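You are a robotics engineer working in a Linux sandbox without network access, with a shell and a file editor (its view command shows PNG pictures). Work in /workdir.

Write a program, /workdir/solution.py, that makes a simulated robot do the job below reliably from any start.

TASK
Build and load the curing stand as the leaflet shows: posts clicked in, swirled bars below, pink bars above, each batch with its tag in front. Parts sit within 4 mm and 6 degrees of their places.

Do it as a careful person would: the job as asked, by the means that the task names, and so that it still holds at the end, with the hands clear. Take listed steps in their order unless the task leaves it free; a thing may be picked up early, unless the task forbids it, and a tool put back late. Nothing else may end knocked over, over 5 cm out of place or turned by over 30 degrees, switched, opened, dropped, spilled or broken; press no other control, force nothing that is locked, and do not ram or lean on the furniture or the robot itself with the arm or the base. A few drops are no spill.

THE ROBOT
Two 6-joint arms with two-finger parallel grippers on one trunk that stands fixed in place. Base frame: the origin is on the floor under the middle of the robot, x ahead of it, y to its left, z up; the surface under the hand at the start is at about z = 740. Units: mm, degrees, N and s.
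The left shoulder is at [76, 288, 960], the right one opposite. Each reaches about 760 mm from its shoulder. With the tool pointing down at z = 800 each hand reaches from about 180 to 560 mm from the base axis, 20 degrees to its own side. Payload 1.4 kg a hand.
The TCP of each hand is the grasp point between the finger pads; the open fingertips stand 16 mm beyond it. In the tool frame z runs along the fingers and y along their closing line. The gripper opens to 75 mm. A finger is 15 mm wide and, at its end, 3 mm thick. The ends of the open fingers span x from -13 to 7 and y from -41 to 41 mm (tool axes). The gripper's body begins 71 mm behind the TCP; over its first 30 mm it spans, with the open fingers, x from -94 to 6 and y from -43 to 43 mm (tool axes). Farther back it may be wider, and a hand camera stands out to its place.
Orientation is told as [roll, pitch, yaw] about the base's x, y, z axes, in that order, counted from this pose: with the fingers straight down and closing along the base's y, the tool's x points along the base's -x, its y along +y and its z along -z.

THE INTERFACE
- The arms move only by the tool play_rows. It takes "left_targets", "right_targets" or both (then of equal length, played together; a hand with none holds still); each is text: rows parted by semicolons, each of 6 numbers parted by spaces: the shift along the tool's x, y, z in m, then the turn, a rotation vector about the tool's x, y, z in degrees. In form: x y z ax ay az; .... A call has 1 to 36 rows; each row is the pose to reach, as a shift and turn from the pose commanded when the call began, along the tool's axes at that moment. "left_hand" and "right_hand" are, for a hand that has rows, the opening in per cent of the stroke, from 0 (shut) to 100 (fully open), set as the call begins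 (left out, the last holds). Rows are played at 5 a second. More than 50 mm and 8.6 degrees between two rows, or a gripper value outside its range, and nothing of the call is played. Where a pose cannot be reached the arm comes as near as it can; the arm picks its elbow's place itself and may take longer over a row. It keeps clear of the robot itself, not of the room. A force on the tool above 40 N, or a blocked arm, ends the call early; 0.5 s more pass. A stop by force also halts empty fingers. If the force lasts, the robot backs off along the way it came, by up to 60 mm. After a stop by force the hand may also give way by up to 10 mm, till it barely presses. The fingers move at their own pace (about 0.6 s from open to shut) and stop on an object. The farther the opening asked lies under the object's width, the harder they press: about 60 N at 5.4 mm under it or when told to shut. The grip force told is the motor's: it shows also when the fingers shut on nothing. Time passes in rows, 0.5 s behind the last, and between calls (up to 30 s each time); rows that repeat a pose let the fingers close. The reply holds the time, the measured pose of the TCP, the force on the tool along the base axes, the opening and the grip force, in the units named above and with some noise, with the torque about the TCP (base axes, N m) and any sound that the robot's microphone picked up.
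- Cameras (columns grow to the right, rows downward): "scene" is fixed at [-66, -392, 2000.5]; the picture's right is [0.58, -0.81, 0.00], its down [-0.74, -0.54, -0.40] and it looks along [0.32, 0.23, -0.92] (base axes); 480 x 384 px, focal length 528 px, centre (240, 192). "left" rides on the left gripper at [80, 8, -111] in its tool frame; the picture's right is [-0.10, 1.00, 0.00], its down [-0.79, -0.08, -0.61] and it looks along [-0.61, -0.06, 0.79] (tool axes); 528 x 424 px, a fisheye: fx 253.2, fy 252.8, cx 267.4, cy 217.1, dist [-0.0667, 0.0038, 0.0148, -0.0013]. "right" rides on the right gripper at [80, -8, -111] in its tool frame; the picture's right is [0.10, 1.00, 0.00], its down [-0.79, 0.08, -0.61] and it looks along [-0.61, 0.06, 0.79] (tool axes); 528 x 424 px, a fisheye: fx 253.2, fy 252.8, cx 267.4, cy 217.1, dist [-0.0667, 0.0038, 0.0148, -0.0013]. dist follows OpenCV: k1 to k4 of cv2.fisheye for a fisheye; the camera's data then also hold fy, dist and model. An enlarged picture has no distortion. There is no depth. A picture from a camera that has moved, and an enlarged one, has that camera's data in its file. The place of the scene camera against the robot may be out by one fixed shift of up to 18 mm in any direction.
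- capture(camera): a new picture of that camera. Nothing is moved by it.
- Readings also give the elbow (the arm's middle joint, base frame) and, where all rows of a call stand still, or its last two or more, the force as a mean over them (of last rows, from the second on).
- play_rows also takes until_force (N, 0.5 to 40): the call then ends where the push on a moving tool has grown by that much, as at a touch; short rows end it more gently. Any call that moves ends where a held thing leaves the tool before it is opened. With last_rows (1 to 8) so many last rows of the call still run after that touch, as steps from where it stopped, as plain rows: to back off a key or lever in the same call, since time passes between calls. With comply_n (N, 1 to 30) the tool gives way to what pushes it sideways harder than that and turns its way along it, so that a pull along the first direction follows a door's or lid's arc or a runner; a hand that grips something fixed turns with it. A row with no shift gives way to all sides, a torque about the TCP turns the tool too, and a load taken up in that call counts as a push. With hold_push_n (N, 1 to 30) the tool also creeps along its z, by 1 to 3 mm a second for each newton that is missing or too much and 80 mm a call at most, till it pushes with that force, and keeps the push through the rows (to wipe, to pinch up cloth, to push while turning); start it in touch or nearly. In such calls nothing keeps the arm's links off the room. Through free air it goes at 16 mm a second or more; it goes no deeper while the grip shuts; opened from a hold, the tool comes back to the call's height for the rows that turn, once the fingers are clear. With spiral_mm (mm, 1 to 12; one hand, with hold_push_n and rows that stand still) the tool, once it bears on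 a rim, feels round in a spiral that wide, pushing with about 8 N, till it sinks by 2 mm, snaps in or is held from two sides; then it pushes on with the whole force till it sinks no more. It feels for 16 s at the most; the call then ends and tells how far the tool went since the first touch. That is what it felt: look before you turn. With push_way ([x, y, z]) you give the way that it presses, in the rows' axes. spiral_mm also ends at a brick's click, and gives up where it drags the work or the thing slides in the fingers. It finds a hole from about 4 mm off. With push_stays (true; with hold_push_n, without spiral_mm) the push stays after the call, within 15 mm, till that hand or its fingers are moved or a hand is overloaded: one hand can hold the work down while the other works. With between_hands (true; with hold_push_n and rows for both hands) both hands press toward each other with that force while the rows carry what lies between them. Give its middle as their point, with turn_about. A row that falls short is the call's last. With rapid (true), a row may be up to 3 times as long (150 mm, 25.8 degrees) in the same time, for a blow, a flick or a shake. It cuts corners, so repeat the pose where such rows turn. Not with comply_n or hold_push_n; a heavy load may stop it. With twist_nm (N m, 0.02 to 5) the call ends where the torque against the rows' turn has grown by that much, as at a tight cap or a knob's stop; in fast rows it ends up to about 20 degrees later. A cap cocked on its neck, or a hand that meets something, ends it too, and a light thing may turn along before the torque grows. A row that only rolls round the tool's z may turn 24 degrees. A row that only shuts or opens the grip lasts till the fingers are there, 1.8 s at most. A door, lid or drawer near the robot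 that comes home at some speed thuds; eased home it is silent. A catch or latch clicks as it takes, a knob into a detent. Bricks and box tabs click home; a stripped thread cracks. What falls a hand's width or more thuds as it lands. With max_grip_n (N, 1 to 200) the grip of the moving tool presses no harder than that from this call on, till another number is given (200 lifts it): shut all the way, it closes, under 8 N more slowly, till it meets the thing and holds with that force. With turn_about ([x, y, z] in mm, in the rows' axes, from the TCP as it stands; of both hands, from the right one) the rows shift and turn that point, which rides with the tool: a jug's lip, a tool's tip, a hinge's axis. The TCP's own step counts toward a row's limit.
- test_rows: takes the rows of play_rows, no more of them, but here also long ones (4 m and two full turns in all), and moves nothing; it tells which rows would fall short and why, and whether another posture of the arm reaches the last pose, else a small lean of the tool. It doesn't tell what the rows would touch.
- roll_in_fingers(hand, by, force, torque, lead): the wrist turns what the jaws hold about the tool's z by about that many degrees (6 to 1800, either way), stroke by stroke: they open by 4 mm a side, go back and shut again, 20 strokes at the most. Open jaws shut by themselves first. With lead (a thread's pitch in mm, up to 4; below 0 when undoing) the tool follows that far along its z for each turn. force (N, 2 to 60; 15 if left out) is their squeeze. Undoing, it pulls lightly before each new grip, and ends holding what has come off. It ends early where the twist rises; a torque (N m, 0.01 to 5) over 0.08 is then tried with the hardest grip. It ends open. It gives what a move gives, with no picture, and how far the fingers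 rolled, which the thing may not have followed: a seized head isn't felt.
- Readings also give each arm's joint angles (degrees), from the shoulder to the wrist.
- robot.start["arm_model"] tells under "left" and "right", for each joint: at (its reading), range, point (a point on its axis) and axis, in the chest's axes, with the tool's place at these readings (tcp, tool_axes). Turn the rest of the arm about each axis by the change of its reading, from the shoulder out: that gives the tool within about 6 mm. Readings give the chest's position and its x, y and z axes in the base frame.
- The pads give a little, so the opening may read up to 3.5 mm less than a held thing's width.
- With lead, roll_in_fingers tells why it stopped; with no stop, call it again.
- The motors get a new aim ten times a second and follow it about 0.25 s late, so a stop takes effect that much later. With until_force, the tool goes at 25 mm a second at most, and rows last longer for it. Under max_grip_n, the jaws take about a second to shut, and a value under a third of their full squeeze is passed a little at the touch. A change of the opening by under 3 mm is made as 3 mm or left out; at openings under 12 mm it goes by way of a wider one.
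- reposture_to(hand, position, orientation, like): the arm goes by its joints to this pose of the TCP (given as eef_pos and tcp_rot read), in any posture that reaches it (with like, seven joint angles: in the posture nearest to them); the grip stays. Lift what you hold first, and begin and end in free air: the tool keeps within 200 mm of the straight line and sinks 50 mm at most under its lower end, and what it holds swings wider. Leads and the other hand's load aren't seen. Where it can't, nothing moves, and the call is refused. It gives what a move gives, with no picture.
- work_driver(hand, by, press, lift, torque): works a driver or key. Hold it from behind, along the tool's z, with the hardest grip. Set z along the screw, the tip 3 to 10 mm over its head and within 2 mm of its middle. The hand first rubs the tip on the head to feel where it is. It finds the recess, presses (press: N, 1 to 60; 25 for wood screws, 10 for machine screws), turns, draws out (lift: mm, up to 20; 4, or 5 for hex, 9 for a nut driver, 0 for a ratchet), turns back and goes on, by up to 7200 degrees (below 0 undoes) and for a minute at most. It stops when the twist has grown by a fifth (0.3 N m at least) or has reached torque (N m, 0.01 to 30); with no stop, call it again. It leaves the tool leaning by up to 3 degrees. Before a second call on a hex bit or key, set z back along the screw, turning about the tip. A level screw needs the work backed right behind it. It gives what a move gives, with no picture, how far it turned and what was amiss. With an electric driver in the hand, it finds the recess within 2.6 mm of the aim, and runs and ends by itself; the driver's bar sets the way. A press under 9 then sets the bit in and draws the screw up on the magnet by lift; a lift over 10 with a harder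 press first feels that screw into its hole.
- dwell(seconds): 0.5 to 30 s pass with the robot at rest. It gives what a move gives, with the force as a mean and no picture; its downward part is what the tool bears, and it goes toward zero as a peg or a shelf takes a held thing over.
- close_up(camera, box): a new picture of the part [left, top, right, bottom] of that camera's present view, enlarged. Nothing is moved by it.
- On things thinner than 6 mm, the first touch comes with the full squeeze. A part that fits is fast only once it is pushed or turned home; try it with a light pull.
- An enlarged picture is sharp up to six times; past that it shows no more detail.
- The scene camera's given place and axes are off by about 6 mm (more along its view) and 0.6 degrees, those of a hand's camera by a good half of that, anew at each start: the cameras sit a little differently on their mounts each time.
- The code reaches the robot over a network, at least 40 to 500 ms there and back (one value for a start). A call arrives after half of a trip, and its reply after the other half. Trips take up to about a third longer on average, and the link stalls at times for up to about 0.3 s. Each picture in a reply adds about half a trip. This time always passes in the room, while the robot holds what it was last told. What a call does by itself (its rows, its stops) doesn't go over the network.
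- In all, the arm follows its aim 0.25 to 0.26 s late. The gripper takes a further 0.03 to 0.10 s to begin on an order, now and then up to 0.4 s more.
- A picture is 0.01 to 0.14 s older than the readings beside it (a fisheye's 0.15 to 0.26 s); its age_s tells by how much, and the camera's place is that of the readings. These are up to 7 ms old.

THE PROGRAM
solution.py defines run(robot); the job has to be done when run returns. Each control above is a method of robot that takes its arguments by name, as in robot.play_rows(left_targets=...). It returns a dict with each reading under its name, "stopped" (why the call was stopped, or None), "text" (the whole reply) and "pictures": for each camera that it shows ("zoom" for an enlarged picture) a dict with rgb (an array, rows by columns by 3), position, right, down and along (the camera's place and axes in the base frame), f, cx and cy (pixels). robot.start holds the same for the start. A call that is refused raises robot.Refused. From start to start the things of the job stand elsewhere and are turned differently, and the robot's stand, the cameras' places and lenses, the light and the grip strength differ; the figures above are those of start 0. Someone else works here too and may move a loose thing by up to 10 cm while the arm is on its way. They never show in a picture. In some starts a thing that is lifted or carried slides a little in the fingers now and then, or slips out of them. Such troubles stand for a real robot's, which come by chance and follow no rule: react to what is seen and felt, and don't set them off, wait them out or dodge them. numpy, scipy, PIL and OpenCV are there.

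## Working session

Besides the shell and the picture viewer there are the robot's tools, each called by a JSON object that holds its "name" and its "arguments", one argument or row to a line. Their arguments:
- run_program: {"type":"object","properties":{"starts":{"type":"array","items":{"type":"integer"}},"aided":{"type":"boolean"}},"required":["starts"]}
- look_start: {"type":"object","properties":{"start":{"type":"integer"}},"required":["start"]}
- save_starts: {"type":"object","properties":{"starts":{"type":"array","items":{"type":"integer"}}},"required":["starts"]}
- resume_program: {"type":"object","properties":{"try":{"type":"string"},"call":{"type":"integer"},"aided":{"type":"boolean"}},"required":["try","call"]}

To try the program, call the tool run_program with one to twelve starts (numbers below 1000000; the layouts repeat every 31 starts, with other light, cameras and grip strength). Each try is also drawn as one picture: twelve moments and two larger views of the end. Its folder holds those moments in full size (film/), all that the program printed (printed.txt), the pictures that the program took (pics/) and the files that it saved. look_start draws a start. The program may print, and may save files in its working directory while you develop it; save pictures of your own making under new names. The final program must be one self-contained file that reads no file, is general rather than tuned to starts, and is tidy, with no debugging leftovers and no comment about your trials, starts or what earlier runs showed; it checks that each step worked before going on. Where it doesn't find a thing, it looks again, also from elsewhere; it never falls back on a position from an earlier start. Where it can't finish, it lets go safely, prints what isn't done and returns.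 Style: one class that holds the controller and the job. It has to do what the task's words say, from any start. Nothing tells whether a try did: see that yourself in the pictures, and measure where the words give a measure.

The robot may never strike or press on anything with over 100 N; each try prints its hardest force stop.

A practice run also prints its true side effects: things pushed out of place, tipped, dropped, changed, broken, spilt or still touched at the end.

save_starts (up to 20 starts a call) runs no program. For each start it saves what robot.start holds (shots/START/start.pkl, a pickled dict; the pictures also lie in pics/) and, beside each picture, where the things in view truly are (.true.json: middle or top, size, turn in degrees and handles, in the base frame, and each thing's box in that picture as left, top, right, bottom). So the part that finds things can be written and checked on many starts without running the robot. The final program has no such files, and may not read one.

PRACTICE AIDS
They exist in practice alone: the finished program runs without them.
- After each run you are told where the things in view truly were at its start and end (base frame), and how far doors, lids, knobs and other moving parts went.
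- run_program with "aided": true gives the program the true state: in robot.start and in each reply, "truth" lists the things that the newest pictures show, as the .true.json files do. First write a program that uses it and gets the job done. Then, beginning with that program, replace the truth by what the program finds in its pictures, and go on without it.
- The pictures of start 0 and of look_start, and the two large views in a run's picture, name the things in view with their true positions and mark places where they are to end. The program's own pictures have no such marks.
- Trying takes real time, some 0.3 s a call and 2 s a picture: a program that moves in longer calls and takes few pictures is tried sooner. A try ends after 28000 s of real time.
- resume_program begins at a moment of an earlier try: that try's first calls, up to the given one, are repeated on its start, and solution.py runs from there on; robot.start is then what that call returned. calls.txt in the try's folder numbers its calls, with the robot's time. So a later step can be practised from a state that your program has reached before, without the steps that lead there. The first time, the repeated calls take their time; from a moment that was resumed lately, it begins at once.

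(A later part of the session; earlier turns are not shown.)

```bash
cd /workdir && cat parts/a_geometry.py parts/b_models.py
```

```text
"""Builds and loads the soap curing stand in the leaflet's order.

The hand cameras fit outline models of the parts.  A Kalman filter learns from these fits how far
each arm truly is from its readings, and every part is steered to its seat by sight.
Units are mm, degrees and N; poses are 4 x 4 matrices in the base frame.
"""
import re
from collections import Counter
from contextlib import suppress
from functools import lru_cache
from itertools import islice, product
from types import SimpleNamespace as Bag

import cv2
import numpy as np
from scipy.spatial.transform import Rotation

TABLE = 740.0
SIDE = {'left': 1, 'right': -1}
DOWN = np.diag([-1.0, 1.0, -1.0])
JOINT_LOW, JOINT_HIGH = np.array([-120, -60, 30, -86, -84, -115]), np.array([120, 110, 165, 86, 84, 115])


# ---------------------------------------------------------------- poses and arm geometry

def rx(a):
    c, s = np.cos(np.radians(a)), np.sin(np.radians(a))
    return np.array([[1, 0, 0], [0, c, -s], [0, s, c]])


def ry(a):
    c, s = np.cos(np.radians(a)), np.sin(np.radians(a))
    return np.array([[c, 0, s], [0, 1, 0], [-s, 0, c]])


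def rz(a):
    c, s = np.cos(np.radians(a)), np.sin(np.radians(a))
    return np.array([[c, -s, 0], [s, c, 0], [0, 0, 1]])


def pose(p=(0, 0, 0), R=np.eye(3)):
    T = np.eye(4)
    T[:3, :3], T[:3, 3] = R, p
    return T


def inv(T):
    return pose(-T[:3, :3].T @ T[:3, 3], T[:3, :3].T)


def apply(T, points):
    return np.asarray(points, float) @ T[:3, :3].T + T[:3, 3]


def nudged(T, step):
    """T shifted, and turned about its own origin, by a step given in the outer frame's axes."""
    return pose(T[:3, 3] + step[:3], Rotation.from_rotvec(step[3:], degrees=True).as_matrix() @ T[:3, :3])


def offset(A, B):
    """The step that nudges A to B."""
    return np.r_[B[:3, 3] - A[:3, 3], Rotation.from_matrix(B[:3, :3] @ A[:3, :3].T).as_rotvec(degrees=True)]


def riding(arm):
    """The matrix that turns a body's step into the step of a point at arm from its origin."""
    rows = np.eye(6)
    rows[:3, 3:] = np.radians(np.cross(arm, np.eye(3)))
    return rows


def raised(T, height):
    return pose((0, 0, height)) @ T


def heading(T):
    return np.degrees(np.arctan2(T[1, 0], T[0, 0]))


def unit(v):
    return v / (np.linalg.norm(v, axis=-1, keepdims=True) + 1e-12)


def tool_turn(yaw=0.0, tilt=0.0):
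    """Fingers down, then swung ahead by tilt about their closing line, then turned by yaw."""
    return rz(yaw) @ ry(-tilt) @ DOWN


def shoulder(hand):
    return np.array([60.0, 300.0 * SIDE[hand], 960.0])


def chain(hand, q):
    """The tool's pose and the Jacobian (mm and degrees per degree) at the six joint angles q."""
    A = rz(q[0])
    B = A @ ry(q[1])
    C = B @ ry(q[2] - 90)
    D = C @ ry(q[3] - 90)
    R = D @ rx(q[4]) @ rz(q[5]) @ DOWN
    links = [shoulder(hand), A @ [20, 0, 0], B @ [0, 0, 264], C @ [245, 0, 60], D @ [0, 0, -74], np.zeros(3)]
    points = np.cumsum(links, 0)
    tcp = points[-1] + R @ [44, 0, 166.3]
    axes = np.array([A[:, 2], A[:, 1], A[:, 1], A[:, 1], D[:, 0], -R[:, 2]])
    return pose(tcp, R), np.c_[np.radians(np.cross(axes, tcp - points)), axes].T


def joints(hand, T, least_bend=0.0):
    """The joint angles that bring the tool to T, or as near as an arm with that bend at the elbow comes."""
    R = T[:3, :3]
    wrist = T[:3, 3] - R @ [44, 0, 166.3] - shoulder(hand)
    swing = np.degrees(np.arctan2(wrist[1], wrist[0]))
    M = rz(-swing) @ R @ DOWN
    pitch = np.degrees(np.arctan2(M[0, 2], M[2, 2]))
    v = rz(-swing) @ wrist + ry(pitch) @ [0, 0, 74] - [20, 0, 0]
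    upper, fore = 264.0, np.hypot(245, 60)
    bend = np.arccos(np.clip((v[0] ** 2 + v[2] ** 2 - upper ** 2 - fore ** 2) / (2 * upper * fore), -1, 1))
    bend = max(bend, np.radians(least_bend))
    lift = np.degrees(np.arctan2(v[0], v[2]) - np.arctan2(fore * np.sin(bend), upper + fore * np.cos(bend)))
    elbow = np.degrees(bend + np.arctan2(60, 245))
    return np.array([swing, lift, elbow, pitch + 180 - lift - elbow,
                     np.degrees(np.arcsin(-M[1, 2])), np.degrees(np.arctan2(M[1, 0], M[1, 1]))])


def friction(q):
    """Degrees by which each joint trails its command; the shoulder's share grows with its load."""
    reach = 20 + 264 * np.sin(np.radians(q[1])) + 252 * np.sin(np.radians(q[1] + q[2] - 14))
    return np.array([0.36, 0.25 + 0.0026 * reach, 0.9, 0.78, 0.68, 0.6])


def joint_margin(q):
    """Degrees left to the nearest end of a joint's useful range; those of a nearly straight elbow count half."""
    return min(((q - JOINT_LOW) / [1, 1, 2, 1, 1, 1]).min(), (JOINT_HIGH - q).min())


# ---------------------------------------------------------------- shapes of the parts

# Weights under which an outline is a step down from inside to outside: for red, green, blue and for a step of any colour.
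WOOD, DARK_WOOD, PINK = (1.2, 0.3, -1.0, 0), (1.0, -0.9, -0.6, 0), (1.0, -2.0, 1.0, 0.35)
BRIGHT, DARK, ANY = (0.4, 0.4, 0.2, 0), (-0.4, -0.4, -0.2, 0), (0, 0, 0, 1.0)

# A shelf's origin is under the middle of its frame; y runs along it and the tag holder is at -x.
SHELF_TOP, POCKET_FLOOR = 17.0, 8.0
POCKETS = 48.0 * (np.arange(6) - 2.5)
HOLES = [(44.0 * i, 156.0 * j) for i in (1, -1) for j in (1, -1)]
SLOT_X, SLOT_FLOOR = -65.5, 5.0
# Bars, tags and the rack have their origin in the middle; half sizes:
BAR, TAG, RACK = np.array([41.5, 14.0, 30.0]), np.array([1.5, 25.0, 18.0]), np.array([20.0, 170.0, 9.0])
RACK_POSTS, RACK_TAGS = (-75.0, -25.0, 25.0, 75.0), (-135.0, 135.0)
# A post's origin is the middle of its lower shoulder.
POST_RADIUS, POST_BODY, PEG_RADIUS, TIP_RADIUS, PEG_UP, PEG_DOWN = 8.0, 86.0, 4.0, 3.4, 23.5, 11.0


def inside(points, T, boxes, grow=0.0):
    """Which points lie in one of the boxes of a body at T."""
    local = apply(inv(T), points)[:, None]
    return ((local > boxes[:, 0] - grow) & (local < boxes[:, 1] + grow)).all(2).any(1)


def solids(bodies):
    """The boxes of bodies, each given as (pose, boxes), by their middles, axes and half sizes."""
    rows = [(apply(T, (low + high) / 2), T[:3, :3], (high - low) / 2) for T, boxes in bodies for low, high in boxes]
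    return tuple(map(np.array, zip(*rows)))


def gap(points, obstacles, enough=20.0):
    """How far the points stay from the solids; below zero inside one."""
    middles, axes, halves = obstacles
    span = np.einsum('nij,nj->ni', np.abs(axes), halves) + enough
    near = ((middles + span > points.min(0)) & (middles - span < points.max(0))).all(1)
    if not near.any():
        return enough
    points = points[points[:, 2] < (middles + span)[near, 2].max()]
    beyond = np.abs((points - middles[near, None]) @ axes[near]) - halves[near, None]
    return np.maximum(np.maximum(beyond[..., 0], beyond[..., 1]), beyond[..., 2]).min(initial=enough)


def lattice(low, high, step):
    axes = [np.linspace(a, b, int(np.ceil((b - a) / step)) + 1) for a, b in zip(low, high)]
    return np.stack(np.meshgrid(*axes, indexing='ij'), -1).reshape(-1, 3)


def skin(low, high, step):
    points = lattice(low, high, step)
    return points[(np.isclose(points, low) | np.isclose(points, high)).any(1)]


def line(a, b, outward, colour, step=4.0):
    """Outline samples, a row each: point, tangent, outward direction, colour weights."""
    a, b = np.array(a, float), np.array(b, float)
    n = max(1, round(np.linalg.norm(b - a) / step))
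    points = a + ((np.arange(n) + 0.5) / n)[:, None] * (b - a)
    return np.c_[points, np.tile(np.r_[unit(b - a), outward, colour], (n, 1))]


def arc(centre, radius, angles, sense, colour):
    out = np.c_[np.cos(np.radians(angles)), np.sin(np.radians(angles)), 0 * angles]
    return np.c_[centre + radius * out, np.cross([0, 0, 1], out), sense * out, np.tile(colour, (len(out), 1))]


def shelf_outline(green):
    top, rows = SHELF_TOP, []
    for s in (-1, 1):
        rows += [line((57, 2 * s, top), (57, 168 * s, top), (1, 0, 0), WOOD),
                 line((-57, 36 * s, top), (-57, 168 * s, top), (-1, 0, 0), WOOD),
                 line((-72, 33 * s, top), (-59, 33 * s, top), (0, s, 0), WOOD),
                 line((-74, 0, top), (-74, 31 * s, top), (-1, 0, 0), WOOD),
                 line((SLOT_X + 2.15 * s, -24, top), (SLOT_X + 2.15 * s, 24, top), (-s, 0, 0), WOOD)]
        for a, b in ((-54, -34), (34, 54)) if green else ((-54, 54),):
            rows.append(line((a, 170 * s, top), (b, 170 * s, top), (0, s, 0), WOOD))
        if not green:
            rows.append(line((-41, 136 * s, top), (41, 136 * s, top), (0, -s, 0), WOOD))
        for y in POCKETS:
            rows.append(line((44 * s, y - 13, top), (44 * s, y + 13, top), (-s, 0, 0), WOOD))
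            rows += [line((23 * s + 6 * t, y - 10, 8), (23 * s + 6 * t, y + 10, 8), (t, 0, 0), WOOD) for t in (-1, 1)]
        for k, (a, b) in product(range(-2, 3), ((-41, -33), (-12, 12), (33, 41))):
            rows.append(line((a, 48 * k + 8 * s, 16.7), (b, 48 * k + 8 * s, 16.7), (0, s, 0), WOOD))
    rows += [arc((x, y, top), 4.8 if green else 4.4, np.arange(0.0, 360, 20), -1, WOOD) for x, y in HOLES]
    return np.vstack(rows)


def box_outline(half, eye, colour, crease, step, inset):
    """The edges of a box that show from eye, inset for their rounding; a crease steps down from the top to the side."""
    rows = []
    for along, si, sj in product(range(3), (-1, 1), (-1, 1)):
        i, j = [k for k in range(3) if k != along]
        ni, nj, t = si * np.eye(3)[i], sj * np.eye(3)[j], np.eye(3)[along]
        middle = (ni + nj) * (half - inset)
        facing = unit(eye - middle) @ np.c_[ni, nj]
        spacing = step / max(np.linalg.norm(np.cross(t, unit(eye - middle))), 0.15)
        ends = middle - t * max(half[along] - 2, 0.5), middle + t * max(half[along] - 2, 0.5)
        if facing.min() < 0 < facing.max():
            rows.append(line(*ends, ni + nj, colour, spacing))
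        elif facing.min() > 0.1 and crease is not None and j == 2:
            rows.append(line(*ends, ni - nj, crease, spacing))
    return np.vstack(rows)


def post_outline(eye):
    """Both shoulders, the sides, the flat end of the lower peg and the round end of the upper one."""
    toward, ball = np.degrees(np.arctan2(eye[1], eye[0])), np.array([0, 0, POST_BODY + PEG_UP - TIP_RADIUS])
    rows = [arc((0, 0, z), radius, toward + np.arange(-60.0, 61, 10), 1, ANY) for z, radius in ((0, POST_RADIUS), (-PEG_DOWN, PEG_RADIUS))]
    for s in (-1, 1):
        rows.append(arc((0, 0, POST_BODY), POST_RADIUS, toward + s * np.arange(130.0, 149, 3), 1, DARK))
        for radius, a, b in ((POST_RADIUS, 2, POST_BODY - 2), (PEG_RADIUS, -PEG_DOWN, -PEG_DOWN + 5), (TIP_RADIUS, POST_BODY + 6, ball[2])):
            out = rz(toward + s * np.degrees(np.arccos(min(1.0, radius / np.hypot(*eye[:2])))))[:, 0]
            rows.append(line(radius * out + [0, 0, a], radius * out + [0, 0, b], out, ANY, 2.5))
    facing = rz(toward) @ ry(np.degrees(np.arccos(unit(eye - ball)[2])))
    return np.vstack(rows + [placed(pose(ball, facing), arc(0, TIP_RADIUS, np.arange(120.0, 241, 7.5), 1, DARK))])


def finger_outline(opening):
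    rows, y = [], opening / 2
    for s in (-1, 1):
        rows += [line((6.0, s * (y + 2.45), 12), (6.3, s * (y + 6.5), -12), (0, s, 0), DARK, 1.5),
                 line((7.0, s * (y + 9.5), -22), (7.0, s * (y + 17.9), -42), (0, s, 0), DARK, 2),
                 line((-14.6, s * y, 6), (-30.4, s * y, -18), (0, -s, 0), DARK, 1.5),
                 line((4.4, s * (y + 0.7), 16), (4.4, s * (y + 2.0), 16), (0, 0, 1), DARK, 0.25)]
    return np.vstack(rows)


def hand_boxes(opening):
    """The gripper and its camera as boxes (low corner, high corner) in the tool frame."""
    steps = ((16, 0, -16, 4.5), (0, -16, -28, 7), (-16, -38, -45, 16), (-38, -50, -65, 22), (-50, -70, -94, 22))
    boxes = [((back, min(s * opening / 2, s * (opening / 2 + thick)), rear),
              (7, max(s * opening / 2, s * (opening / 2 + thick)), front))
             for front, rear, back, thick in steps for s in (-1, 1)]
    return np.array(boxes + [((-94, -45, -220), (7, 45, -60))], float)


@lru_cache(maxsize=64)
def hand_points(opening):
    """Points on the skin of the gripper, its camera and the wrist, in the tool frame."""
    points = [skin((-94, -45, -100), (7, 45, -66), 15), skin((-80, -36, -230), (-8, 36, -110), 40),
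              skin((66, -24, -130), (98, 24, -101), 13), skin((10, -15, -140), (60, 15, -110), 15)]
    for z, s in product((16, 8, 0, -10, -20, -30, -40, -50, -58), (-1, 1)):
        back = np.interp(-z, (-16, 38, 53, 58), (-9, -45, -70, -94))
        thick = np.interp(-z, (-16, 14, 50), (2.5, 6.8, 24.5))
        points += [lattice((back, s * y, z), (4.5 if z > 12 else 7, s * y, z), 10) for y in (opening / 2, opening / 2 + thick)]
    return np.vstack(points)


PAD = np.array([-5.0, 0.0, 6.0])        # the middle of the finger pads in the tool frame
# The trunk and the shoulders, which the arms keep out of by their readings.
TRUNK_FRONT = 165.0
ROBOT = solids([(np.eye(4), np.array([((-300, -440, 0), (TRUNK_FRONT, 440, 857)), ((-50, 230, 856), (126, 370, 1060)),
                                      ((-50, -370, 856), (126, -230, 1060))], float))])
SHELF_BOXES = np.array(
    [((50.5 * s - 6.5, -136, 0), (50.5 * s + 6.5, 136, 17)) for s in (-1, 1)]
    + [((-57, 153 * s - 17, 0), (57, 153 * s + 17, 17)) for s in (-1, 1)]
    + [((23 * s - 6, -136, 0), (23 * s + 6, 136, 8)) for s in (-1, 1)]
    + [((-44, 48 * k - 8, 8), (44, 48 * k + 8, 16.7)) for k in range(-2, 3)] + [((-74, -33, 0), (-57, 33, 17))], float)
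SHELF_OUTLINE = {'bottom shelf': shelf_outline(False), 'green shelf': shelf_outline(True)}
SOAPS = ('swirled bar', 'pink bar')
# A fallen bar is a kind of its own, with z upward and y between the faces by which it can be taken.
POSTURES = {'': BAR, 'flat ': BAR[[0, 2, 1]], 'tall ': BAR[[2, 1, 0]]}
BOXES = {'bottom shelf': SHELF_BOXES, 'green shelf': SHELF_BOXES, 'rack': np.array([(-RACK, RACK)]),
         **{posture + soap: np.array([(-half, half)]) for soap in SOAPS for posture, half in POSTURES.items()},
         'swirl tag': np.array([(-TAG, TAG)]), 'rose tag': np.array([(-TAG, TAG)]),
         'post': np.array([((-7, -7, 0), (7, 7, POST_BODY)), ((-3, -3, -PEG_DOWN), (3, 3, POST_BODY + PEG_UP))], float)}
# For finding a way a post counts as thick up to its tip, so that it cannot slip between the hand's points.
HULLS = {**BOXES, 'post': np.array([((-7.5, -7.5, 0), (7.5, 7.5, POST_BODY + PEG_UP))])}


def plain(kind):
    """A kind without its posture."""
    return ' '.join(kind.split()[-2:])


def intrusion(points, berth):
    """How far ahead points at the trunk's front have to go to keep a berth from it."""
    x, y, z = points.T
    near = (x > TRUNK_FRONT - 7) & (np.abs(y) < 445) & (z < 866)
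    return TRUNK_FRONT + berth - x[near].min(initial=TRUNK_FRONT + berth)


def outline(kind, eye, enlarged=False):
    """The outline samples of a part as seen from eye, both in its own frame; a tag's crease shows only when enlarged."""
    if kind in SHELF_OUTLINE:
        return SHELF_OUTLINE[kind]
    if kind == 'post':
        return post_outline(eye)
    crease = ANY if enlarged else None
    return box_outline(BOXES[kind][0, 1], eye, *{
        'rack': (DARK_WOOD, None, 4, 0.15), 'pink bar': (PINK, BRIGHT, 3, 0.25), 'swirled bar': (ANY, ANY, 3, 0.3),
        'rose tag': (PINK, crease, 2, 0.15), 'swirl tag': (ANY, crease, 2, 0.15)}[plain(kind)])


def crosses(points, eye, boxes, grow, start=0.0):
    """Which sight lines from the points to the eye run through a box, from start mm along them on."""
    way = eye - points
    length = np.linalg.norm(way, axis=1)
    way = way / length[:, None]
    way[np.abs(way) < 1e-9] = 1e-9
    hit = np.zeros(len(points), bool)
    for low, high in boxes:
        a, b = (low - grow - points) / way, (high + grow - points) / way
        enter, leave = np.minimum(a, b).max(1), np.maximum(a, b).min(1)
        hit |= (enter < leave) & (leave > start) & (enter < length)
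    return hit


# ---------------------------------------------------------------- pictures

def project(lens, X):
    """Pixels of points given in the camera's frame."""
    x, y, z = X[..., 0], X[..., 1], X[..., 2]
    if lens.get('model') == 'fisheye':
        radius = np.hypot(x, y) + 1e-9
        angle = np.arctan2(radius, z)
        scale = angle * np.polyval(np.r_[lens['dist'][::-1], 1.0], angle ** 2) / radius
    else:
        scale = 1 / np.maximum(z, 1e-3)
    return np.stack([lens['cx'] + lens['f'] * x * scale, lens['cy'] + lens.get('fy', lens['f']) * y * scale], -1) - 0.5


def sample(image, pixels):
    pixels = np.clip(pixels, -1, 2000).astype(np.float32)
    return cv2.remap(image, pixels[..., 0], pixels[..., 1], cv2.INTER_LINEAR, borderMode=cv2.BORDER_REPLICATE)


def pixels_of(view, points):
    return project(view.lens, apply(inv(view.tool @ view.mount), points))


def in_picture(view, points):
    X = apply(inv(view.tool @ view.mount), points)
    uv = project(view.lens, X)
    height, width = view.image.shape[:2]
    return (uv > 3).all(1) & (uv < [width - 4, height - 4]).all(1) & (unit(X)[:, 2] > np.cos(np.radians(61)))


def edge_steps(view, rows, reach):
    """Scans across each outline sample (base frame), reach pixels either way at every half pixel.

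    Returns the colour steps met, and how each sample's place on its scan changes with its place in space."""
    X = rows[:, :3]
    uv = pixels_of(view, X)
    slope = np.stack([pixels_of(view, X + d) - uv for d in 0.01 * np.eye(3)], 1) / 0.01
    tangent = unit(np.einsum('nk,nkp->np', rows[:, 3:6], slope))
    normal = np.c_[-tangent[:, 1], tangent[:, 0]]
    normal *= np.where(np.einsum('nk,nkp,np->n', rows[:, 6:9], slope, normal) < 0, -1, 1)[:, None]
    across = uv[:, None] + np.arange(-reach - 1, reach + 1.01, 0.5)[None, :, None] * normal[:, None]
    profile = sum(sample(view.image, across + k * tangent[:, None]) for k in (-1, 0, 1)) / 3
    drop = profile[:, :-2] - profile[:, 2:]
    any_step = np.sqrt((drop ** 2).mean(2) + 1.5 * (drop[..., 0] - drop[..., 2]) ** 2)
    return np.einsum('nsc,nc->ns', np.dstack([drop, any_step]), rows[:, 9:]), np.einsum('nkp,np->nk', slope, normal)


def peaks(steps):
    inner = steps[:, 1:-1]
    return np.where((inner >= steps[:, :-2]) & (inner >= steps[:, 2:]), np.maximum(inner, 0), 0)


def nearest_edges(steps):
    """How many pixels each sample lies outside its edge, and a weight for that finding."""
    peak, n = peaks(steps), np.arange(len(steps))
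    reach = (peak.shape[1] - 1) / 4
    s = np.linspace(-reach, reach, peak.shape[1])
    best = np.argmax(np.sqrt(peak) * np.exp(-0.4 * (s / reach) ** 2), 1)
    before, here, after = (steps[n, best + k] for k in range(3))
    error = -s[best] - 0.5 * np.clip(0.5 * (before - after) / np.minimum(before - 2 * here + after, -1e-6), -1, 1)
    return error, np.clip((peak[n, best] - 3) / 6, 0, 1) / (1 + (3 * error / reach) ** 2)


def consensus(steps, J, cov):
    """The change, of those that cov allows, which lays most samples on edges; J gives pixels per change."""
    steps, J = steps[::len(J) // 300 + 1], J[::len(J) // 300 + 1]
    peak = peaks(steps)
    peak = np.pad(peak / (peak + 10), ((0, 0), (8, 8))).astype(np.float32)
    chance, root, n = np.random.default_rng(0), np.linalg.cholesky(cov), np.arange(len(J))
    best = np.zeros((1, len(cov)))
    for scale, blur, count in ((1.5, 5, 1500), (0.5, 4, 60), (0.25, 3, 40), (0.1, 2, 30), (0.04, 1.5, 20)):
        s = np.arange(-12, 13)
        merit = np.max([np.roll(peak, k, 1) * w for k, w in zip(s, np.exp(-0.5 * (s / blur) ** 2))], 0)
        trials = np.r_[best, best.repeat(count, 0) + scale * chance.standard_normal((count * len(best), len(cov)))]
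        place = np.clip(np.round(2 * trials @ (J @ root).T).astype(int) + peak.shape[1] // 2, 0, peak.shape[1] - 1)
        score = merit[n, place].mean(1) - 0.002 * (trials ** 2).sum(1)
        best = trials[np.argsort(-score)[:16]]
    return root @ best[0]


def improvement(steps, J, prior, so_far):
    """One robust Gauss-Newton step, and the covariance that it leaves."""
    error, weight = nearest_edges(steps)
    cov = np.linalg.inv(prior + J.T @ (J * weight[:, None]))
    return -cov @ (prior @ so_far + J.T @ (weight * error)), cov


def borne_out(steps):
    """How well each sample has an edge within about a pixel, from 0 to 1."""
    peak = peaks(steps)
    s = (np.arange(peak.shape[1]) - peak.shape[1] // 2) / 2
    return (np.clip((peak - 3) / 6, 0, 1) * np.clip(2 - np.abs(s), 0, 1)).max(1)


def lever(points, origin, gradient):
    """The gradient with respect to a step (shift and turn) of the body that carries the points."""
    return np.c_[gradient, np.radians(np.cross(points - origin, gradient))]


def placed(T, rows):
    R = T[:3, :3].T
    return np.c_[apply(T, rows[:, :3]), rows[:, 3:6] @ R, rows[:, 6:9] @ R, rows[:, 9:]]


def softened(rgb):
    return cv2.GaussianBlur(rgb.astype(np.float32), (0, 0), 0.6)


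def white_balance(rgb):
    """The gains under which the grey of table and floor reads 128."""
    dots = softened(rgb)[::4, ::4].reshape(-1, 3)
    dots = dots[(dots.mean(1) > 75) & (dots.max(1) < 250)]
    grey = np.median(dots, 0)
    for _ in range(3):
        tint = np.ptp(np.log(np.maximum(dots, 1) / grey), axis=1)
        grey = np.median(dots[tint < np.median(tint)], 0)
    return (128 / grey).astype(np.float32)


def unlike_table(colours):
    """From 0 for the table's plain grey to 1 for what is coloured, dark or white."""
    light = colours.mean(-1)
    return np.clip(np.max([np.ptp(colours, axis=-1) / (0.12 * light.clip(20)) - 0.5, (85 - light) / 20, (light - 185) / 20], 0), 0, 1)


def soap_kind(colours):
    """Which soap has a top face of these colours, if any."""
    if len(colours) < 20:
        return None
    if (colours @ PINK[:3] > 0.07 * colours.mean(1)).mean() > 0.6:
        return 'pink bar'
    if (colours @ [1, 0, -1] > 20).mean() > 0.35 and colours.mean(1).std() > 18:
        return 'swirled bar'
    return None
```

```bash
cd /workdir && cat parts/c_seeing.py
```

```text
# ---------------------------------------------------------------- the controller and the job

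# What the filter holds for an arm: joint offsets, their change with reach and height, a shift of the
# shoulder, a turn of the tool, and a rest that holds only near the latest picture.
ARM_SPREAD = np.r_[0.7, [2.0] * 5, [0.3] * 6, 2, 2, 3, [0.3] * 3, [1.3] * 3, [0.3] * 3]
ARM_STATES = len(ARM_SPREAD)
ASTRAY = np.array([7, 7, 5, 0.5, 0.5, 0.5])             # how far a stretched or hindered arm may be off besides
LYING = np.array([1, 1, 0.003, 0.001, 0.001, 0.2])      # relative freedom of a thing on a level support
MAP_STEP = 2.0
STIFFNESS = np.array([80, 80, 80, 12, 12, 12])          # of the joints, in N m per radian
PULSE_GAIN = 0.6        # a pulse moves a joint by this share of what it asks beyond the friction
LOST_AIM = np.diag(np.array([3, 3, 3, 0.7, 0.7, 0.7]) ** 2)     # doubt about the commanded pose at the start or after a stop
REACHES = (22, 5, 4, 3, 2, 2, 2)        # pixels scanned in the rounds of a fit; the first is a rough search

REST = {hand: pose((300, 420 * SIDE[hand], 970), DOWN) for hand in SIDE}
# How a part is handled: its width between the fingers, its weight, the grip's height in its frame and force, how far
# the fingers rise to clear it, how deep it sits, how far its underside lies below its origin, the room wanted round the
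# fingers, the miss allowed over its seat, how far it may be off when seen anew where it stood and in the fingers,
# how far it draws back toward the shoulder as it lands, the steps in which its seat is sought, and whether its seat is so narrow that it takes enlarged pictures.
BAR_STYLE = Bag(width=28, weight=1.3, height=13, force=30, clear=42, depth=9, foot=BAR[2], room=4,
                slack=np.array([0.9, 0.7, 2.5, 1.5, 1.2, 0.6]), spread=np.array([2.5, 2.5, 0.75, 0.25, 0.25, 2]),
                play=np.array([2, 0.4, 3, 0.4, 2.5, 0.4]), ahead=1.8, stride=(2.0, 1.2, 1.2), narrow=False)
TAG_STYLE = Bag(width=50, weight=0, height=13, force=15, clear=34, depth=12, foot=TAG[2], room=2.5,
                slack=np.array([0.3, 0.35, 2.5, 1.5, 1.5, 0.5]), spread=np.array([1.5, 1.5, 0.3, 0.3, 2, 1.5]),
                play=np.array([0.03, 0.4, 3, 1.5, 2.5, 0.4]), ahead=0.5, stride=(0.35, 0.5, 1.0),
                fine=np.array([0.03, 0.3, 0.3, 1.5, 1, 1.5]), mixups=[(0, 0, 2.3), (0, 0, -2.3)], narrow=True)
FACE_STYLE = Bag(**{**vars(TAG_STYLE), 'width': 3, 'force': 10, 'room': 4})      # a tag held by its faces, not by its edges
FLAT_STYLE = Bag(**{**vars(BAR_STYLE), 'width': 60, 'height': 8, 'clear': 45, 'foot': BAR[1]})
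TALL_STYLE = Bag(**{**vars(BAR_STYLE), 'height': 24, 'clear': 45, 'foot': BAR[0]})
STYLES = {**{posture + soap: style for soap in SOAPS for posture, style in zip(POSTURES, (BAR_STYLE, FLAT_STYLE, TALL_STYLE))},
          'swirl tag': TAG_STYLE, 'rose tag': TAG_STYLE,
          'post': Bag(width=16, weight=0.15, height=POST_BODY - 18, force=200, clear=60, depth=PEG_DOWN, foot=PEG_DOWN, room=4,
                      slack=np.array([0.6, 0.5, 2.5, 1.5, 1.5, 4]), spread=np.array([1.0, 1.0, 0.2, 0.1, 0.1, 0.01]),
                      play=np.array([0.03, 0.4, 3, 0.3, 0.25, 0.01]), ahead=0, stride=(0.7, 0.9, 0),
                      fine=np.array([0.03, 0.3, 0.3, 0.3, 0.25, 0.01]), mixups=[(0, 0, 0), (5, 0, 0), (-5, 0, 0)], narrow=True),
          'green shelf': Bag(width=16, weight=2.0, height=14, force=200, clear=30, depth=PEG_UP, foot=0, room=1.5,
                             slack=np.array([0.45, 0.45, 2.5, 0.6, 1.2, 0.2]), spread=None,
                             play=np.array([2, 0.5, 2.5, 1, 2.5, 0.5]), ahead=0, stride=(0.6, 0.8, 0.25), narrow=False)}
# The share of its outline that has to be borne out for a part to count as seen.
PROOF = {'swirled bar': 0.7, 'pink bar': 0.66, 'swirl tag': 0.7, 'rose tag': 0.66, 'post': 0.55, 'green shelf': 0.66}
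PARTS = {'swirled bar': 6, 'swirl tag': 1, 'post': 4, 'green shelf': 1, 'pink bar': 6, 'rose tag': 1}
BATCH = dict(zip(SIDE, SOAPS))
OPENINGS = np.array([8, 10, 13, 16, 20, 24])            # beyond a part's width
GRASP_SLACK = np.array([1.0, 1.0, 2.0, 1.5, 1.5, 1.2])
POST_LEAN, POST_SHORT = 15.0, 0.8       # a post lands leaning ahead by this angle, this far short of the hole's middle
# Where a seat is sought, in strides along x, along y and round z.
SEARCH = np.array([(0, 0, 0), (1, 0, 0), (-1, 0, 0), (0, 0, 1), (0, 0, -1), (2, 0, 0), (-2, 0, 0), (0, 1, 0), (0, -1, 0),
                   (1, -1, 1), (-1, 1, -1), (1, 1, -1), (-1, -1, 1)])
CAGE = 7.0              # an opening within which a tag is free but cannot topple
HOVER = 4.0             # height over a seat's mouth at which a part is lined up


class Trouble(Exception):
    """A step did not work out; missing is the part, if any, that has to be looked for."""

    def __init__(self, message, missing=None):
        super().__init__(message)
        self.missing = missing


class Job:
    def __init__(self, robot):
        self.robot, self.reply = robot, robot.start
        self.aim = {hand: self.reading(hand) for hand in SIDE}
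        self.nominal_mount = {hand: inv(self.reading(hand)) @ self.camera_pose(robot.start['pictures'][hand])
                              for hand in SIDE}
        self.mount = dict(self.nominal_mount)
        self.last_look = dict(self.aim)
        self.aim_doubt = {hand: LOST_AIM for hand in SIDE}
        self.stickiness = {hand: np.array([0.2, 0.05, 0, 0, 0, 0.05]) for hand in SIDE}
        self.parts, self.task = [], Bag(hand='right')
        self.bottom, self.green, self.rack = self.marks = [
            self.new_part(kind) for kind in ('bottom shelf', 'green shelf', 'rack')]
        self.table = Bag(T=None, number=len(self.marks))
        self.cov = np.diag(np.r_[ARM_SPREAD, ARM_SPREAD, np.zeros(6 * len(self.marks) + 6)] ** 2)
        self.state = np.zeros(len(self.cov))
        self.keep_out = [(np.eye(4), np.array([((0, -2000, 0), (2000, 2000, TABLE - 1))]))]

    def new_part(self, kind, T=None):
        """T is the part's pose, grip its pose in the hand that holds it, seat its pose on the base that carries it.

        Its origin is the base and seat that it was taken from; failed lists the grasps that did not work."""
        self.parts.append(Bag(kind=kind, style=STYLES.get(kind), T=T, hand=None, grip=None, base=None, seat=None,
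                              origin=None, stripes=None, failed=[], done=False, number=len(self.parts)))
        return self.parts[-1]

    # ------------------------------------------------------------ where the hands truly are

    def reading(self, hand):
        turn = Rotation.from_euler('xyz', self.reply[hand + '_tcp_rot'], degrees=True).as_matrix()
        return pose(self.reply[hand + '_eef_pos'], turn @ DOWN)

    def angles(self, hand):
        swing, lift, _, elbow, pitch, sway, roll = self.reply[hand + '_joint angles']
        return np.array([-SIDE[hand] * swing, lift, elbow, pitch, SIDE[hand] * (sway - 90), SIDE[hand] * roll])

    def opening(self, hand):
        return self.reply[hand + '_opening']

    @staticmethod
    def camera_pose(picture):
        u, _, vt = np.linalg.svd(np.c_[picture['right'], picture['down'], picture['along']])
        return pose(picture['position'], u @ vt)

    def arm_states(self, hand):
        return np.arange(ARM_STATES) + ARM_STATES * (hand == 'right')

    def mark_states(self, mark):
        return np.arange(6) + 2 * ARM_STATES + 6 * mark.number

    def error_rows(self, hand, read):
        """The matrix that turns the filter's state into the step from a read pose to the true one."""
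        J = chain(hand, joints(hand, read))[1]
        reach = (np.hypot(*(read[:2, 3] - shoulder(hand)[:2])) - 400) / 150
        rows = np.zeros((6, len(self.state)))
        rows[:, self.arm_states(hand)] = np.c_[J, J[:, 1:4] * reach, J[:, 1:4] * (read[2, 3] - 900) / 100,
                                               np.eye(6)[:, :3], np.eye(6)[:, 3:] @ read[:3, :3], np.eye(6)]
        return rows

    def true_pose(self, hand, read=None):
        read = self.reading(hand) if read is None else read
        return nudged(read, self.error_rows(hand, read) @ self.state)

    def read_pose(self, hand, T):
        """What the arm reads when the tool is truly at T."""
        read = T
        for _ in range(3):
            read = nudged(read, offset(self.true_pose(hand, read), T))
        return read

    def doubt(self, mark, spread, afresh=False):
        """Widens the filter's doubt about a landmark's pose; afresh drops all it knew of it."""
        k = self.mark_states(mark)
        if afresh:
            self.cov[k], self.cov[:, k] = 0, 0
        self.cov[k, k] += np.asarray(spread) ** 2

    def pin_table(self):
        """Gives the table the frame of the bottom shelf as it lies now, so that what is learnt later moves both alike."""
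        source = np.arange(len(self.state))
        source[self.mark_states(self.table)] = self.mark_states(self.bottom)
        self.table.T, self.cov = self.bottom.T, self.cov[np.ix_(source, source)]

    # ------------------------------------------------------------ seeing

    def view_from(self, hand, picture):
        gains = white_balance(picture['rgb'])
        return Bag(hand=hand, read=self.reading(hand), tool=self.true_pose(hand), mount=self.mount[hand], gains=gains,
                   opening=self.opening(hand), image=softened(picture['rgb']) * gains, lens=picture)

    def enlarged(self, view, point):
        """The view's surroundings of a point, three times as large."""
        u, v = (int(n) for n in np.clip(pixels_of(view, point), 88, np.array(view.image.shape[1::-1]) - 88))
        picture = self.robot.close_up(camera=view.hand, box=[u - 88, v - 88, u + 88, v + 88])['pictures']['zoom']
        mount = view.mount @ pose(R=(inv(self.camera_pose(view.lens)) @ self.camera_pose(picture))[:3, :3])
        return Bag(**{**vars(view), 'mount': mount, 'image': softened(picture['rgb']) * view.gains, 'lens': picture})

    def capture(self, hand):
        return self.view_from(hand, self.robot.capture(camera=hand)['pictures'][hand])

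    def look(self, hand):
        """A registered view; one that shows nothing as expected is taken again once the arm has had time to settle."""
        view = self.capture(hand)
        self.register(view)
        if max(view.support.values(), default=0) < 0.6:
            self.reply = self.robot.dwell(seconds=1)
            view = self.capture(hand)
            self.register(view)
        return view

    def calibrate(self, views):
        """Finds where a camera sits on its hand from the outline of the fingers."""
        nominal = mount = self.nominal_mount[views[0].hand]
        prior = np.diag(np.array([3, 2, 4, 0.25, 0.25, 0.25]) ** -2.0)
        for reach in (12, 9, 6, 3, 2, 2):
            bare = [Bag(image=view.image, lens=view.lens, tool=np.eye(4), mount=mount) for view in views]
            steps, J = map(np.concatenate, zip(*(self.scan(b, placed(inv(mount), finger_outline(view.opening)), mount, reach)
                                                 for b, view in zip(bare, views))))
            mount = nudged(mount, improvement(steps, -J, prior, offset(nominal, mount))[0])
        self.mount[views[0].hand] = mount
        for view in views:
            view.mount = mount

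    def pose_in(self, view, part):
        if part.hand is None:
            return part.T
        return (view.tool if part.hand == view.hand else self.true_pose(part.hand)) @ part.grip

    def clear_sight(self, view, points, own=None, behind=0.0):
        """Which points show in the view, not hidden by the hand or by a part other than own."""
        eye = (view.tool @ view.mount)[:3, 3]
        clear = in_picture(view, points)
        between_fingers = own and own.hand and own.style is TAG_STYLE
        covers = [(view.tool, hand_boxes(view.opening), -1.0 if between_fingers else 1.5)]
        covers += [(self.pose_in(view, part), BOXES[part.kind], 1.5) for part in self.parts
                   if part is not own and part.T is not None and own is not False]
        for T, boxes, grow in covers:
            back = inv(T)
            clear[clear] = ~crosses(apply(back, points[clear]), apply(back, eye), boxes, grow, behind)
        return clear

    def showing(self, view, part, T):
        """The samples of a part's outline, in its own frame, that the view shows with the part at T."""
        eye = apply(inv(T), (view.tool @ view.mount)[:3, 3])
        rows = outline(part.kind, eye, view.lens.get('model') != 'fisheye')
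        if part.stripes is not None:
            rows = np.r_[rows[np.abs(rows[:, 4]) < 0.5], part.stripes]
        if part.kind != 'post':
            rows = rows[~crosses(rows[:, :3], eye, BOXES[part.kind], -0.5)]
        return rows[self.clear_sight(view, apply(T, rows[:, :3]), part, 3.0)]

    def find_foot(self, view, bar):
        """Corrects the grip of a bar that still stands on the table: its near end begins at the outermost edge."""
        T, (x, _, z) = view.tool @ bar.grip, BAR
        T[2, 3] = TABLE + np.abs(T[2, :3]) @ BAR
        steps, J = self.scan(self.enlarged(view, apply(T, (-x, 0, -z))), line((-x, -10, -z), (-x, 10, -z), (-1, 0, -1), ANY, 1), T, 27)
        peak = peaks(np.median(steps, 0)[None])[0]
        pixels = (np.nonzero(peak >= min(8, peak.max()))[0][-1] - len(peak) // 2) / 2
        shift = pixels / (J[:, :3].mean(0) @ T[:3, 0])
        self.note('foot', T[2, 3] - (view.tool @ bar.grip)[2, 3], shift)
        bar.grip = inv(view.tool) @ T @ pose((shift if abs(shift) < 5 else 0, 0, 0))

    def learn_stripes(self, view, bar):
        """Takes the stripes of a held bar as its outline, in place of the cross edges that they look like."""
        T, (x, _, z), rows = view.tool @ bar.grip, BAR, []
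        for y, sense in product((-9, -3, 3, 9), (-1, 1)):
            rows += [line((-x, y, 2 - z), (-x, y, z - 3), (0, 0, sense), BRIGHT, 0.4), line((3 - x, y, z), (x - 3, y, z), (sense, 0, 0), BRIGHT, 0.5)]
        rows = np.vstack(rows)
        rows[:, 3:6] = 0, 1, 0
        steps = self.scan(view, rows, T, 1)[0]
        rows = rows[(steps.argmax(1) == 3) & (steps[:, 3] > 8) & self.clear_sight(view, apply(T, rows[:, :3]), bar)]
        bar.stripes = rows if len(rows) > 20 else None

    @staticmethod
    def scan(view, rows, T, reach):
        """The colour steps across outline samples placed at T, and their pixels' gradients for a step of T."""
        rows = placed(T, rows)
        steps, gradient = edge_steps(view, rows, reach)
        return steps, lever(rows[:, :3], T[:3, 3], gradient)

    def fit(self, views, part, start, spread, pivot=None):
        """The part's pose by its outline, and the share of that outline which the pictures bear out.

        The spread tells how far it may be from start, along its own axes and turned about its origin or a pivot."""
        root = np.kron(np.eye(2), start[:3, :3]) * spread
        if pivot is not None:
            root[:3, 3:] = np.radians(np.cross(root[3:, 3:].T, start[:3, 3] - pivot)).T
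        T, support, cov = start, 0.0, root @ root.T
        for k, reach in enumerate(REACHES):
            if k in (0, 1, 3):
                shown = [(view, rows) for view in views for rows in [self.showing(view, part, T)] if len(rows)]
            if sum(len(rows) for _, rows in shown) < 12:
                return start, 0.0
            steps, J = map(np.concatenate, zip(*(self.scan(view, rows, T, reach) for view, rows in shown)))
            if k == 0:
                T = nudged(T, consensus(steps, J, cov))
            else:
                T = nudged(T, improvement(steps, J, np.linalg.inv(cov), offset(start, T))[0])
                support = borne_out(steps).mean()
        return T, support

    def top_view(self, view, grid):
        """The view laid onto a grid of points, and where the hand and the picture's rim leave it clear."""
        coarse = grid[::2, ::2]
        clear = self.clear_sight(view, coarse.reshape(-1, 3), False).reshape(coarse.shape[:2]).astype(np.uint8)
        return (cv2.GaussianBlur(sample(view.image, pixels_of(view, grid)), (0, 0), 0.6),
                cv2.erode(clear, None).repeat(2, 0).repeat(2, 1)[:len(grid), :grid.shape[1]])

    def search(self, views, kind, start, span, turns, count=1):
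        """The likeliest poses of a level part within span (x, y) of start, by the outline of its top."""
        rows = placed(pose(R=start[:3, :3]), outline(kind, start[2, :3] * 1e5 + 1e-3))
        rows = rows[rows[:, 2] > rows[:, 2].max() - 2]
        wooden = kind in SHELF_OUTLINE or kind == 'rack'
        radius = int(np.linalg.norm(rows[:, :2], axis=1).max() / MAP_STEP) + 5
        xs, ys = (np.arange(-n, n + 1) * MAP_STEP for n in np.array(span) // MAP_STEP + radius)
        grid = np.stack(np.meshgrid(xs, ys, [rows[:, 2].mean()], indexing='ij'), -1)[:, :, 0] + start[:3, 3]
        edges, seen, tint = 0, 1e-3, np.ones(grid.shape[:2])
        for view in views:
            top, clear = self.top_view(view, grid)
            slope = np.gradient(top, axis=0) + 1j * np.gradient(top, axis=1)
            if wooden:
                step = -slope @ rows[0, 9:12]
            else:
                step = (slope ** 2).mean(2) + 1.5 * (slope[..., 0] - slope[..., 2]) ** 2
                tint = np.minimum(tint, np.where(clear, unlike_table(top), 1))
            weight = clear * unit((view.tool @ view.mount)[:3, 3] - grid)[..., 2] ** 4
            edges, seen = edges + weight * step / (np.abs(step) + (12 if wooden else 30)), seen + weight
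        edges, tint = edges / seen, cv2.morphologyEx(tint, cv2.MORPH_CLOSE, np.ones((5, 5)))
        field = cv2.GaussianBlur(np.dstack([edges.real, edges.imag, tint * (seen > 2e-3)]).astype(np.float32), (0, 0), 0.8)
        scores = []
        for turn in turns:
            turned = placed(pose(R=rz(turn)), rows)
            out = unit(turned[:, 6:8])
            way = (out @ [1, 1j]) ** (1 if wooden else 2)
            kernel = np.zeros((2 * radius + 1, 2 * radius + 1, 3), np.float32)
            for shift, value in ((0, np.c_[way.real, way.imag, 0 * way.real]), (-3, [0, 0, 1.5 * (not wooden)]), (4, [0, 0, -1.5 * (not wooden)])):
                np.add.at(kernel, tuple(np.round((turned[:, :2] + shift * out).T / MAP_STEP).astype(int) + radius), value)
            scores.append(cv2.matchTemplate(field, kernel, cv2.TM_CCORR))
        best, which, poses = np.max(scores, 0), np.argmax(scores, 0), []
        for _ in range(count):
            i, j = np.unravel_index(best.argmax(), best.shape)
            poses.append(nudged(start, np.r_[xs[i + radius], ys[j + radius], 0, 0, 0, turns[which[i, j]]]))
            best[max(i - 4, 0):i + 5, max(j - 4, 0):j + 5] = -np.inf
        return poses

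    def register(self, view, guesses=None):
        """Fits the landmarks in a view and updates the filter with them; says which bore the fit out."""
        hand, near = view.hand, self.arm_states(view.hand)[-6:]
        keep = np.exp(-np.linalg.norm(offset(self.last_look[hand], view.read) * [1, 1, 1, 3, 3, 3]) / 120 - 0.03)
        self.last_look[hand] = view.read
        self.state[near] *= keep
        self.cov[near] *= keep
        self.cov[:, near] *= keep
        self.cov[near, near] += (1 - keep ** 2) * ARM_SPREAD[-6:] ** 2
        marks = [mark for mark in self.marks if mark.T is not None and mark.hand is None]
        for mark in marks:
            self.doubt(mark, (0.05 if mark is self.rack else 0.15) * LYING)
        match = self.agree(view, marks, guesses or {}, 0.3)
        if max(match.support, default=0) < 0.7 and not guesses:
            self.cov[near, near] += ASTRAY ** 2
            wide = self.agree(view, marks, {}, 0.85)
            if wide.marks:
                match = wide
            else:
                self.cov[near, near] -= ASTRAY ** 2
        if not match.marks:
            bars = [part for part in self.parts if part.base is self.table and part.T is not None and 'bar' in part.kind]
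            bars.sort(key=lambda bar: -len(self.showing(view, bar, bar.T)))
            match = self.agree(view, bars[:3], {}, 0.55)
        gain = self.cov @ match.rows.T @ np.linalg.inv(match.before)
        expected = self.true_pose(hand, view.read)
        self.state += gain @ match.step
        self.cov -= gain @ (match.before - match.after) @ gain.T
        for mark in self.marks + [self.table]:
            k = self.mark_states(mark)
            if mark.T is not None:
                mark.T, self.state[k] = nudged(mark.T, self.state[k]), 0
        self.carry_along()
        view.tool = nudged(view.read, offset(view.read, expected) + match.step[:6])
        view.support = {mark.kind: share for mark, share in zip(match.marks, match.support)}

    def carry_along(self):
        for part in self.parts[len(self.marks):]:
            if part.base is not None and part.T is not None:
                part.T = part.base.T @ part.seat

    def agree(self, view, marks, guesses, least):
        """Aligns the view with those of the parts that it bears out; a part that is no landmark counts as roughly known."""
        while True:
            G, noise = self.error_rows(view.hand, view.read), [0.15, 0.15, 0.15, 0.06, 0.06, 0.06]
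            for mark in marks:
                if mark.number < len(self.marks):
                    G, noise = np.r_[G, np.eye(len(self.state))[self.mark_states(mark)]], noise + [0.05] * 3 + [0.02] * 3
                else:
                    rows = riding(mark.T[:3, 3] - self.table.T[:3, 3]) @ np.eye(len(self.state))[self.mark_states(self.table)]
                    G, noise = np.r_[G, rows], noise + [2, 2, 0.2, 0.1, 0.1, 1]
            before = G @ self.cov @ G.T + np.diag(np.square(noise))
            step, after, support = self.align(view, marks, guesses, before)
            if min(support, default=1) >= least:
                return Bag(marks=marks, support=support, rows=G, step=step, before=before, after=after)
            marks = [mark for mark, share in zip(marks, support) if share >= least]

    def align(self, view, marks, guesses, before):
        """The steps of the tool and the landmarks that best explain a view, their covariance and support."""
        expected, prior = self.error_rows(view.hand, view.read) @ self.state, np.linalg.inv(before)
        step = np.concatenate([np.zeros(6)] + [offset(m.T, guesses.get(m.kind, m.T)) for m in marks])
        for k, reach in enumerate((9, 7, 5) + REACHES[1:] if guesses else REACHES):
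            view.tool = nudged(view.read, expected + step[:6])
            poses = [nudged(mark.T, step[6 * i + 6:6 * i + 12]) for i, mark in enumerate(marks)]
            if k in (0, 1, 3):
                shown = [self.showing(view, mark, T) for mark, T in zip(marks, poses)]
            used = [i for i, rows in enumerate(shown) if len(rows) >= 25]
            if not used:
                return 0 * step, before, [0.0] * len(marks)
            scans = [self.scan(view, shown[i], poses[i], reach) for i in used]
            steps, own = map(np.concatenate, zip(*scans))
            owner = np.repeat(used, [len(shown[i]) for i in used])
            arms = np.array([T[:3, 3] - view.tool[:3, 3] for T in poses])[owner]
            J = np.hstack([-own - np.c_[0 * arms, np.radians(np.cross(arms, own[:, :3]))]]
                          + [own * (owner == i)[:, None] for i in range(len(marks))])
            if reach == REACHES[0]:
                step = step + consensus(steps, J, before)
            else:
                change, after = improvement(steps, J, prior, step)
                step = step + change
        return step, after, [borne_out(steps)[owner == i].mean() if i in used else 0.0 for i in range(len(marks))]

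    def colours(self, views, T, points):
        """The colours, from all views that show them, of points given in the frame T."""
        points = apply(T, points)
        return np.concatenate([sample(v.image, pixels_of(v, points)[None])[0][self.clear_sight(v, points, False)]
                               for v in views])

    def find_shelves(self, view):
        """Poses for the shelves that a view shows well, told apart by their end blocks."""
        guesses = {}
        ends = [(x, y, SHELF_TOP) for x in range(-24, 25, 8) for y in (-158, -150, 150, 158)]
        for T in self.search([view], 'green shelf', pose((380, 0, TABLE)), (220, 260), np.arange(-21, 22, 3), 14):
            T, support = self.fit([view], self.green, T, [4, 4, 5, 2, 2, 1.5])
            dots = self.colours([view], T, ends)
            for kind, fits in (('green shelf', dots[:, 1] > dots[:, 0] + 12), ('bottom shelf', dots[:, 0] > dots[:, 2] + 45)):
                if len(dots) < 7 or support < 0.45 or fits.mean() < 0.75:
                    continue
                score = support * len(self.showing(view, self.green, T)) ** 0.5
                if score > guesses.get(kind, (0, None))[0]:
                    guesses[kind] = score, T
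        return {kind: T for kind, (_, T) in guesses.items()}

    def adopt(self, view, guesses):
        """Registers a view from guessed poses; a landmark that is new or far from its place starts afresh."""
        for mark in self.marks:
            if mark.kind in guesses:
                T = guesses[mark.kind]
                allowed = 8 + 4 * np.sqrt((lambda G: (G @ self.cov @ G.T).diagonal())(self.error_rows(view.hand, view.read))[:3].sum())
                if mark.T is None or np.linalg.norm(offset(mark.T, T)[:2]) > allowed:
                    mark.T = pose((*T[:2, 3], TABLE + (RACK[2] if mark is self.rack else 0)), rz(heading(T)))
                    self.doubt(mark, 50 * LYING, afresh=True)
        self.register(view, guesses)

    def find_rack(self, view):
        start = pose((*apply(self.bottom.T, (120, 0, 0))[:2], TABLE + RACK[2]))
        fits = [self.fit([view], self.rack, T, 9 * LYING) for T in self.search([view], 'rack', start, (70, 120), np.arange(-15, 16, 2), 4)]
        T, support = max(fits, key=lambda fit: fit[1])
        return {'rack': T} if support > 0.5 else {}

    def occupied(self, points, but=None):
        """Whether one of the points lies in a known part."""
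        return any(inside(points, part.T, BOXES[part.kind]).any() for part in self.parts
                   if part is not but and part.T is not None and part.hand is None)

    def borne_singly(self, views, part, T):
        """The share of a part's outline that the views bear out, where each may be a little off in its own way."""
        shares = [self.fit([view], part, T, (0.7, 0.7, 0.3, 0.1, 0.1, 0.3))[1] for view in views]
        return np.average(shares, weights=[len(self.showing(view, part, T)) + 1e-6 for view in views])

    def candidates(self, views, kind, start, span, spread):
        """(support, kind, pose) of what is shaped like a bar or a tag near start and is no known part, best first."""
        half, posture, found = BOXES[kind][0, 1], kind[:-len(plain(kind))], []
        core, face = (half - 8).clip(0), (half - (6, 5, 0)).clip(0)
        body, top = lattice(-core, core, 12), lattice(face * [-1, -1, 1], face, 6)

        def looks_like(T):
            """Each view has a vote, since glare may bleach a bar's top in one of them."""
            votes = [soap_kind(self.colours([view], T, top)) for view in views] if 'bar' in kind else [kind]
            return max(filter(None, votes), key=votes.count, default=None)

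        for T in self.search(views, kind, start, span, np.arange(-90, 90, 6), 100):
            if not self.occupied(apply(T, body)) and looks_like(T):
                part = Bag(kind=posture + looks_like(T), stripes=None, hand=None)
                T, support = self.fit(views, part, T, spread)
                if support > 0.55 and (support := self.borne_singly(views, part, T)) > PROOF.get(looks_like(T), 1) + 0.05:
                    found.append((support, posture + looks_like(T), T))
        return sorted(found, key=lambda item: -item[0])
```

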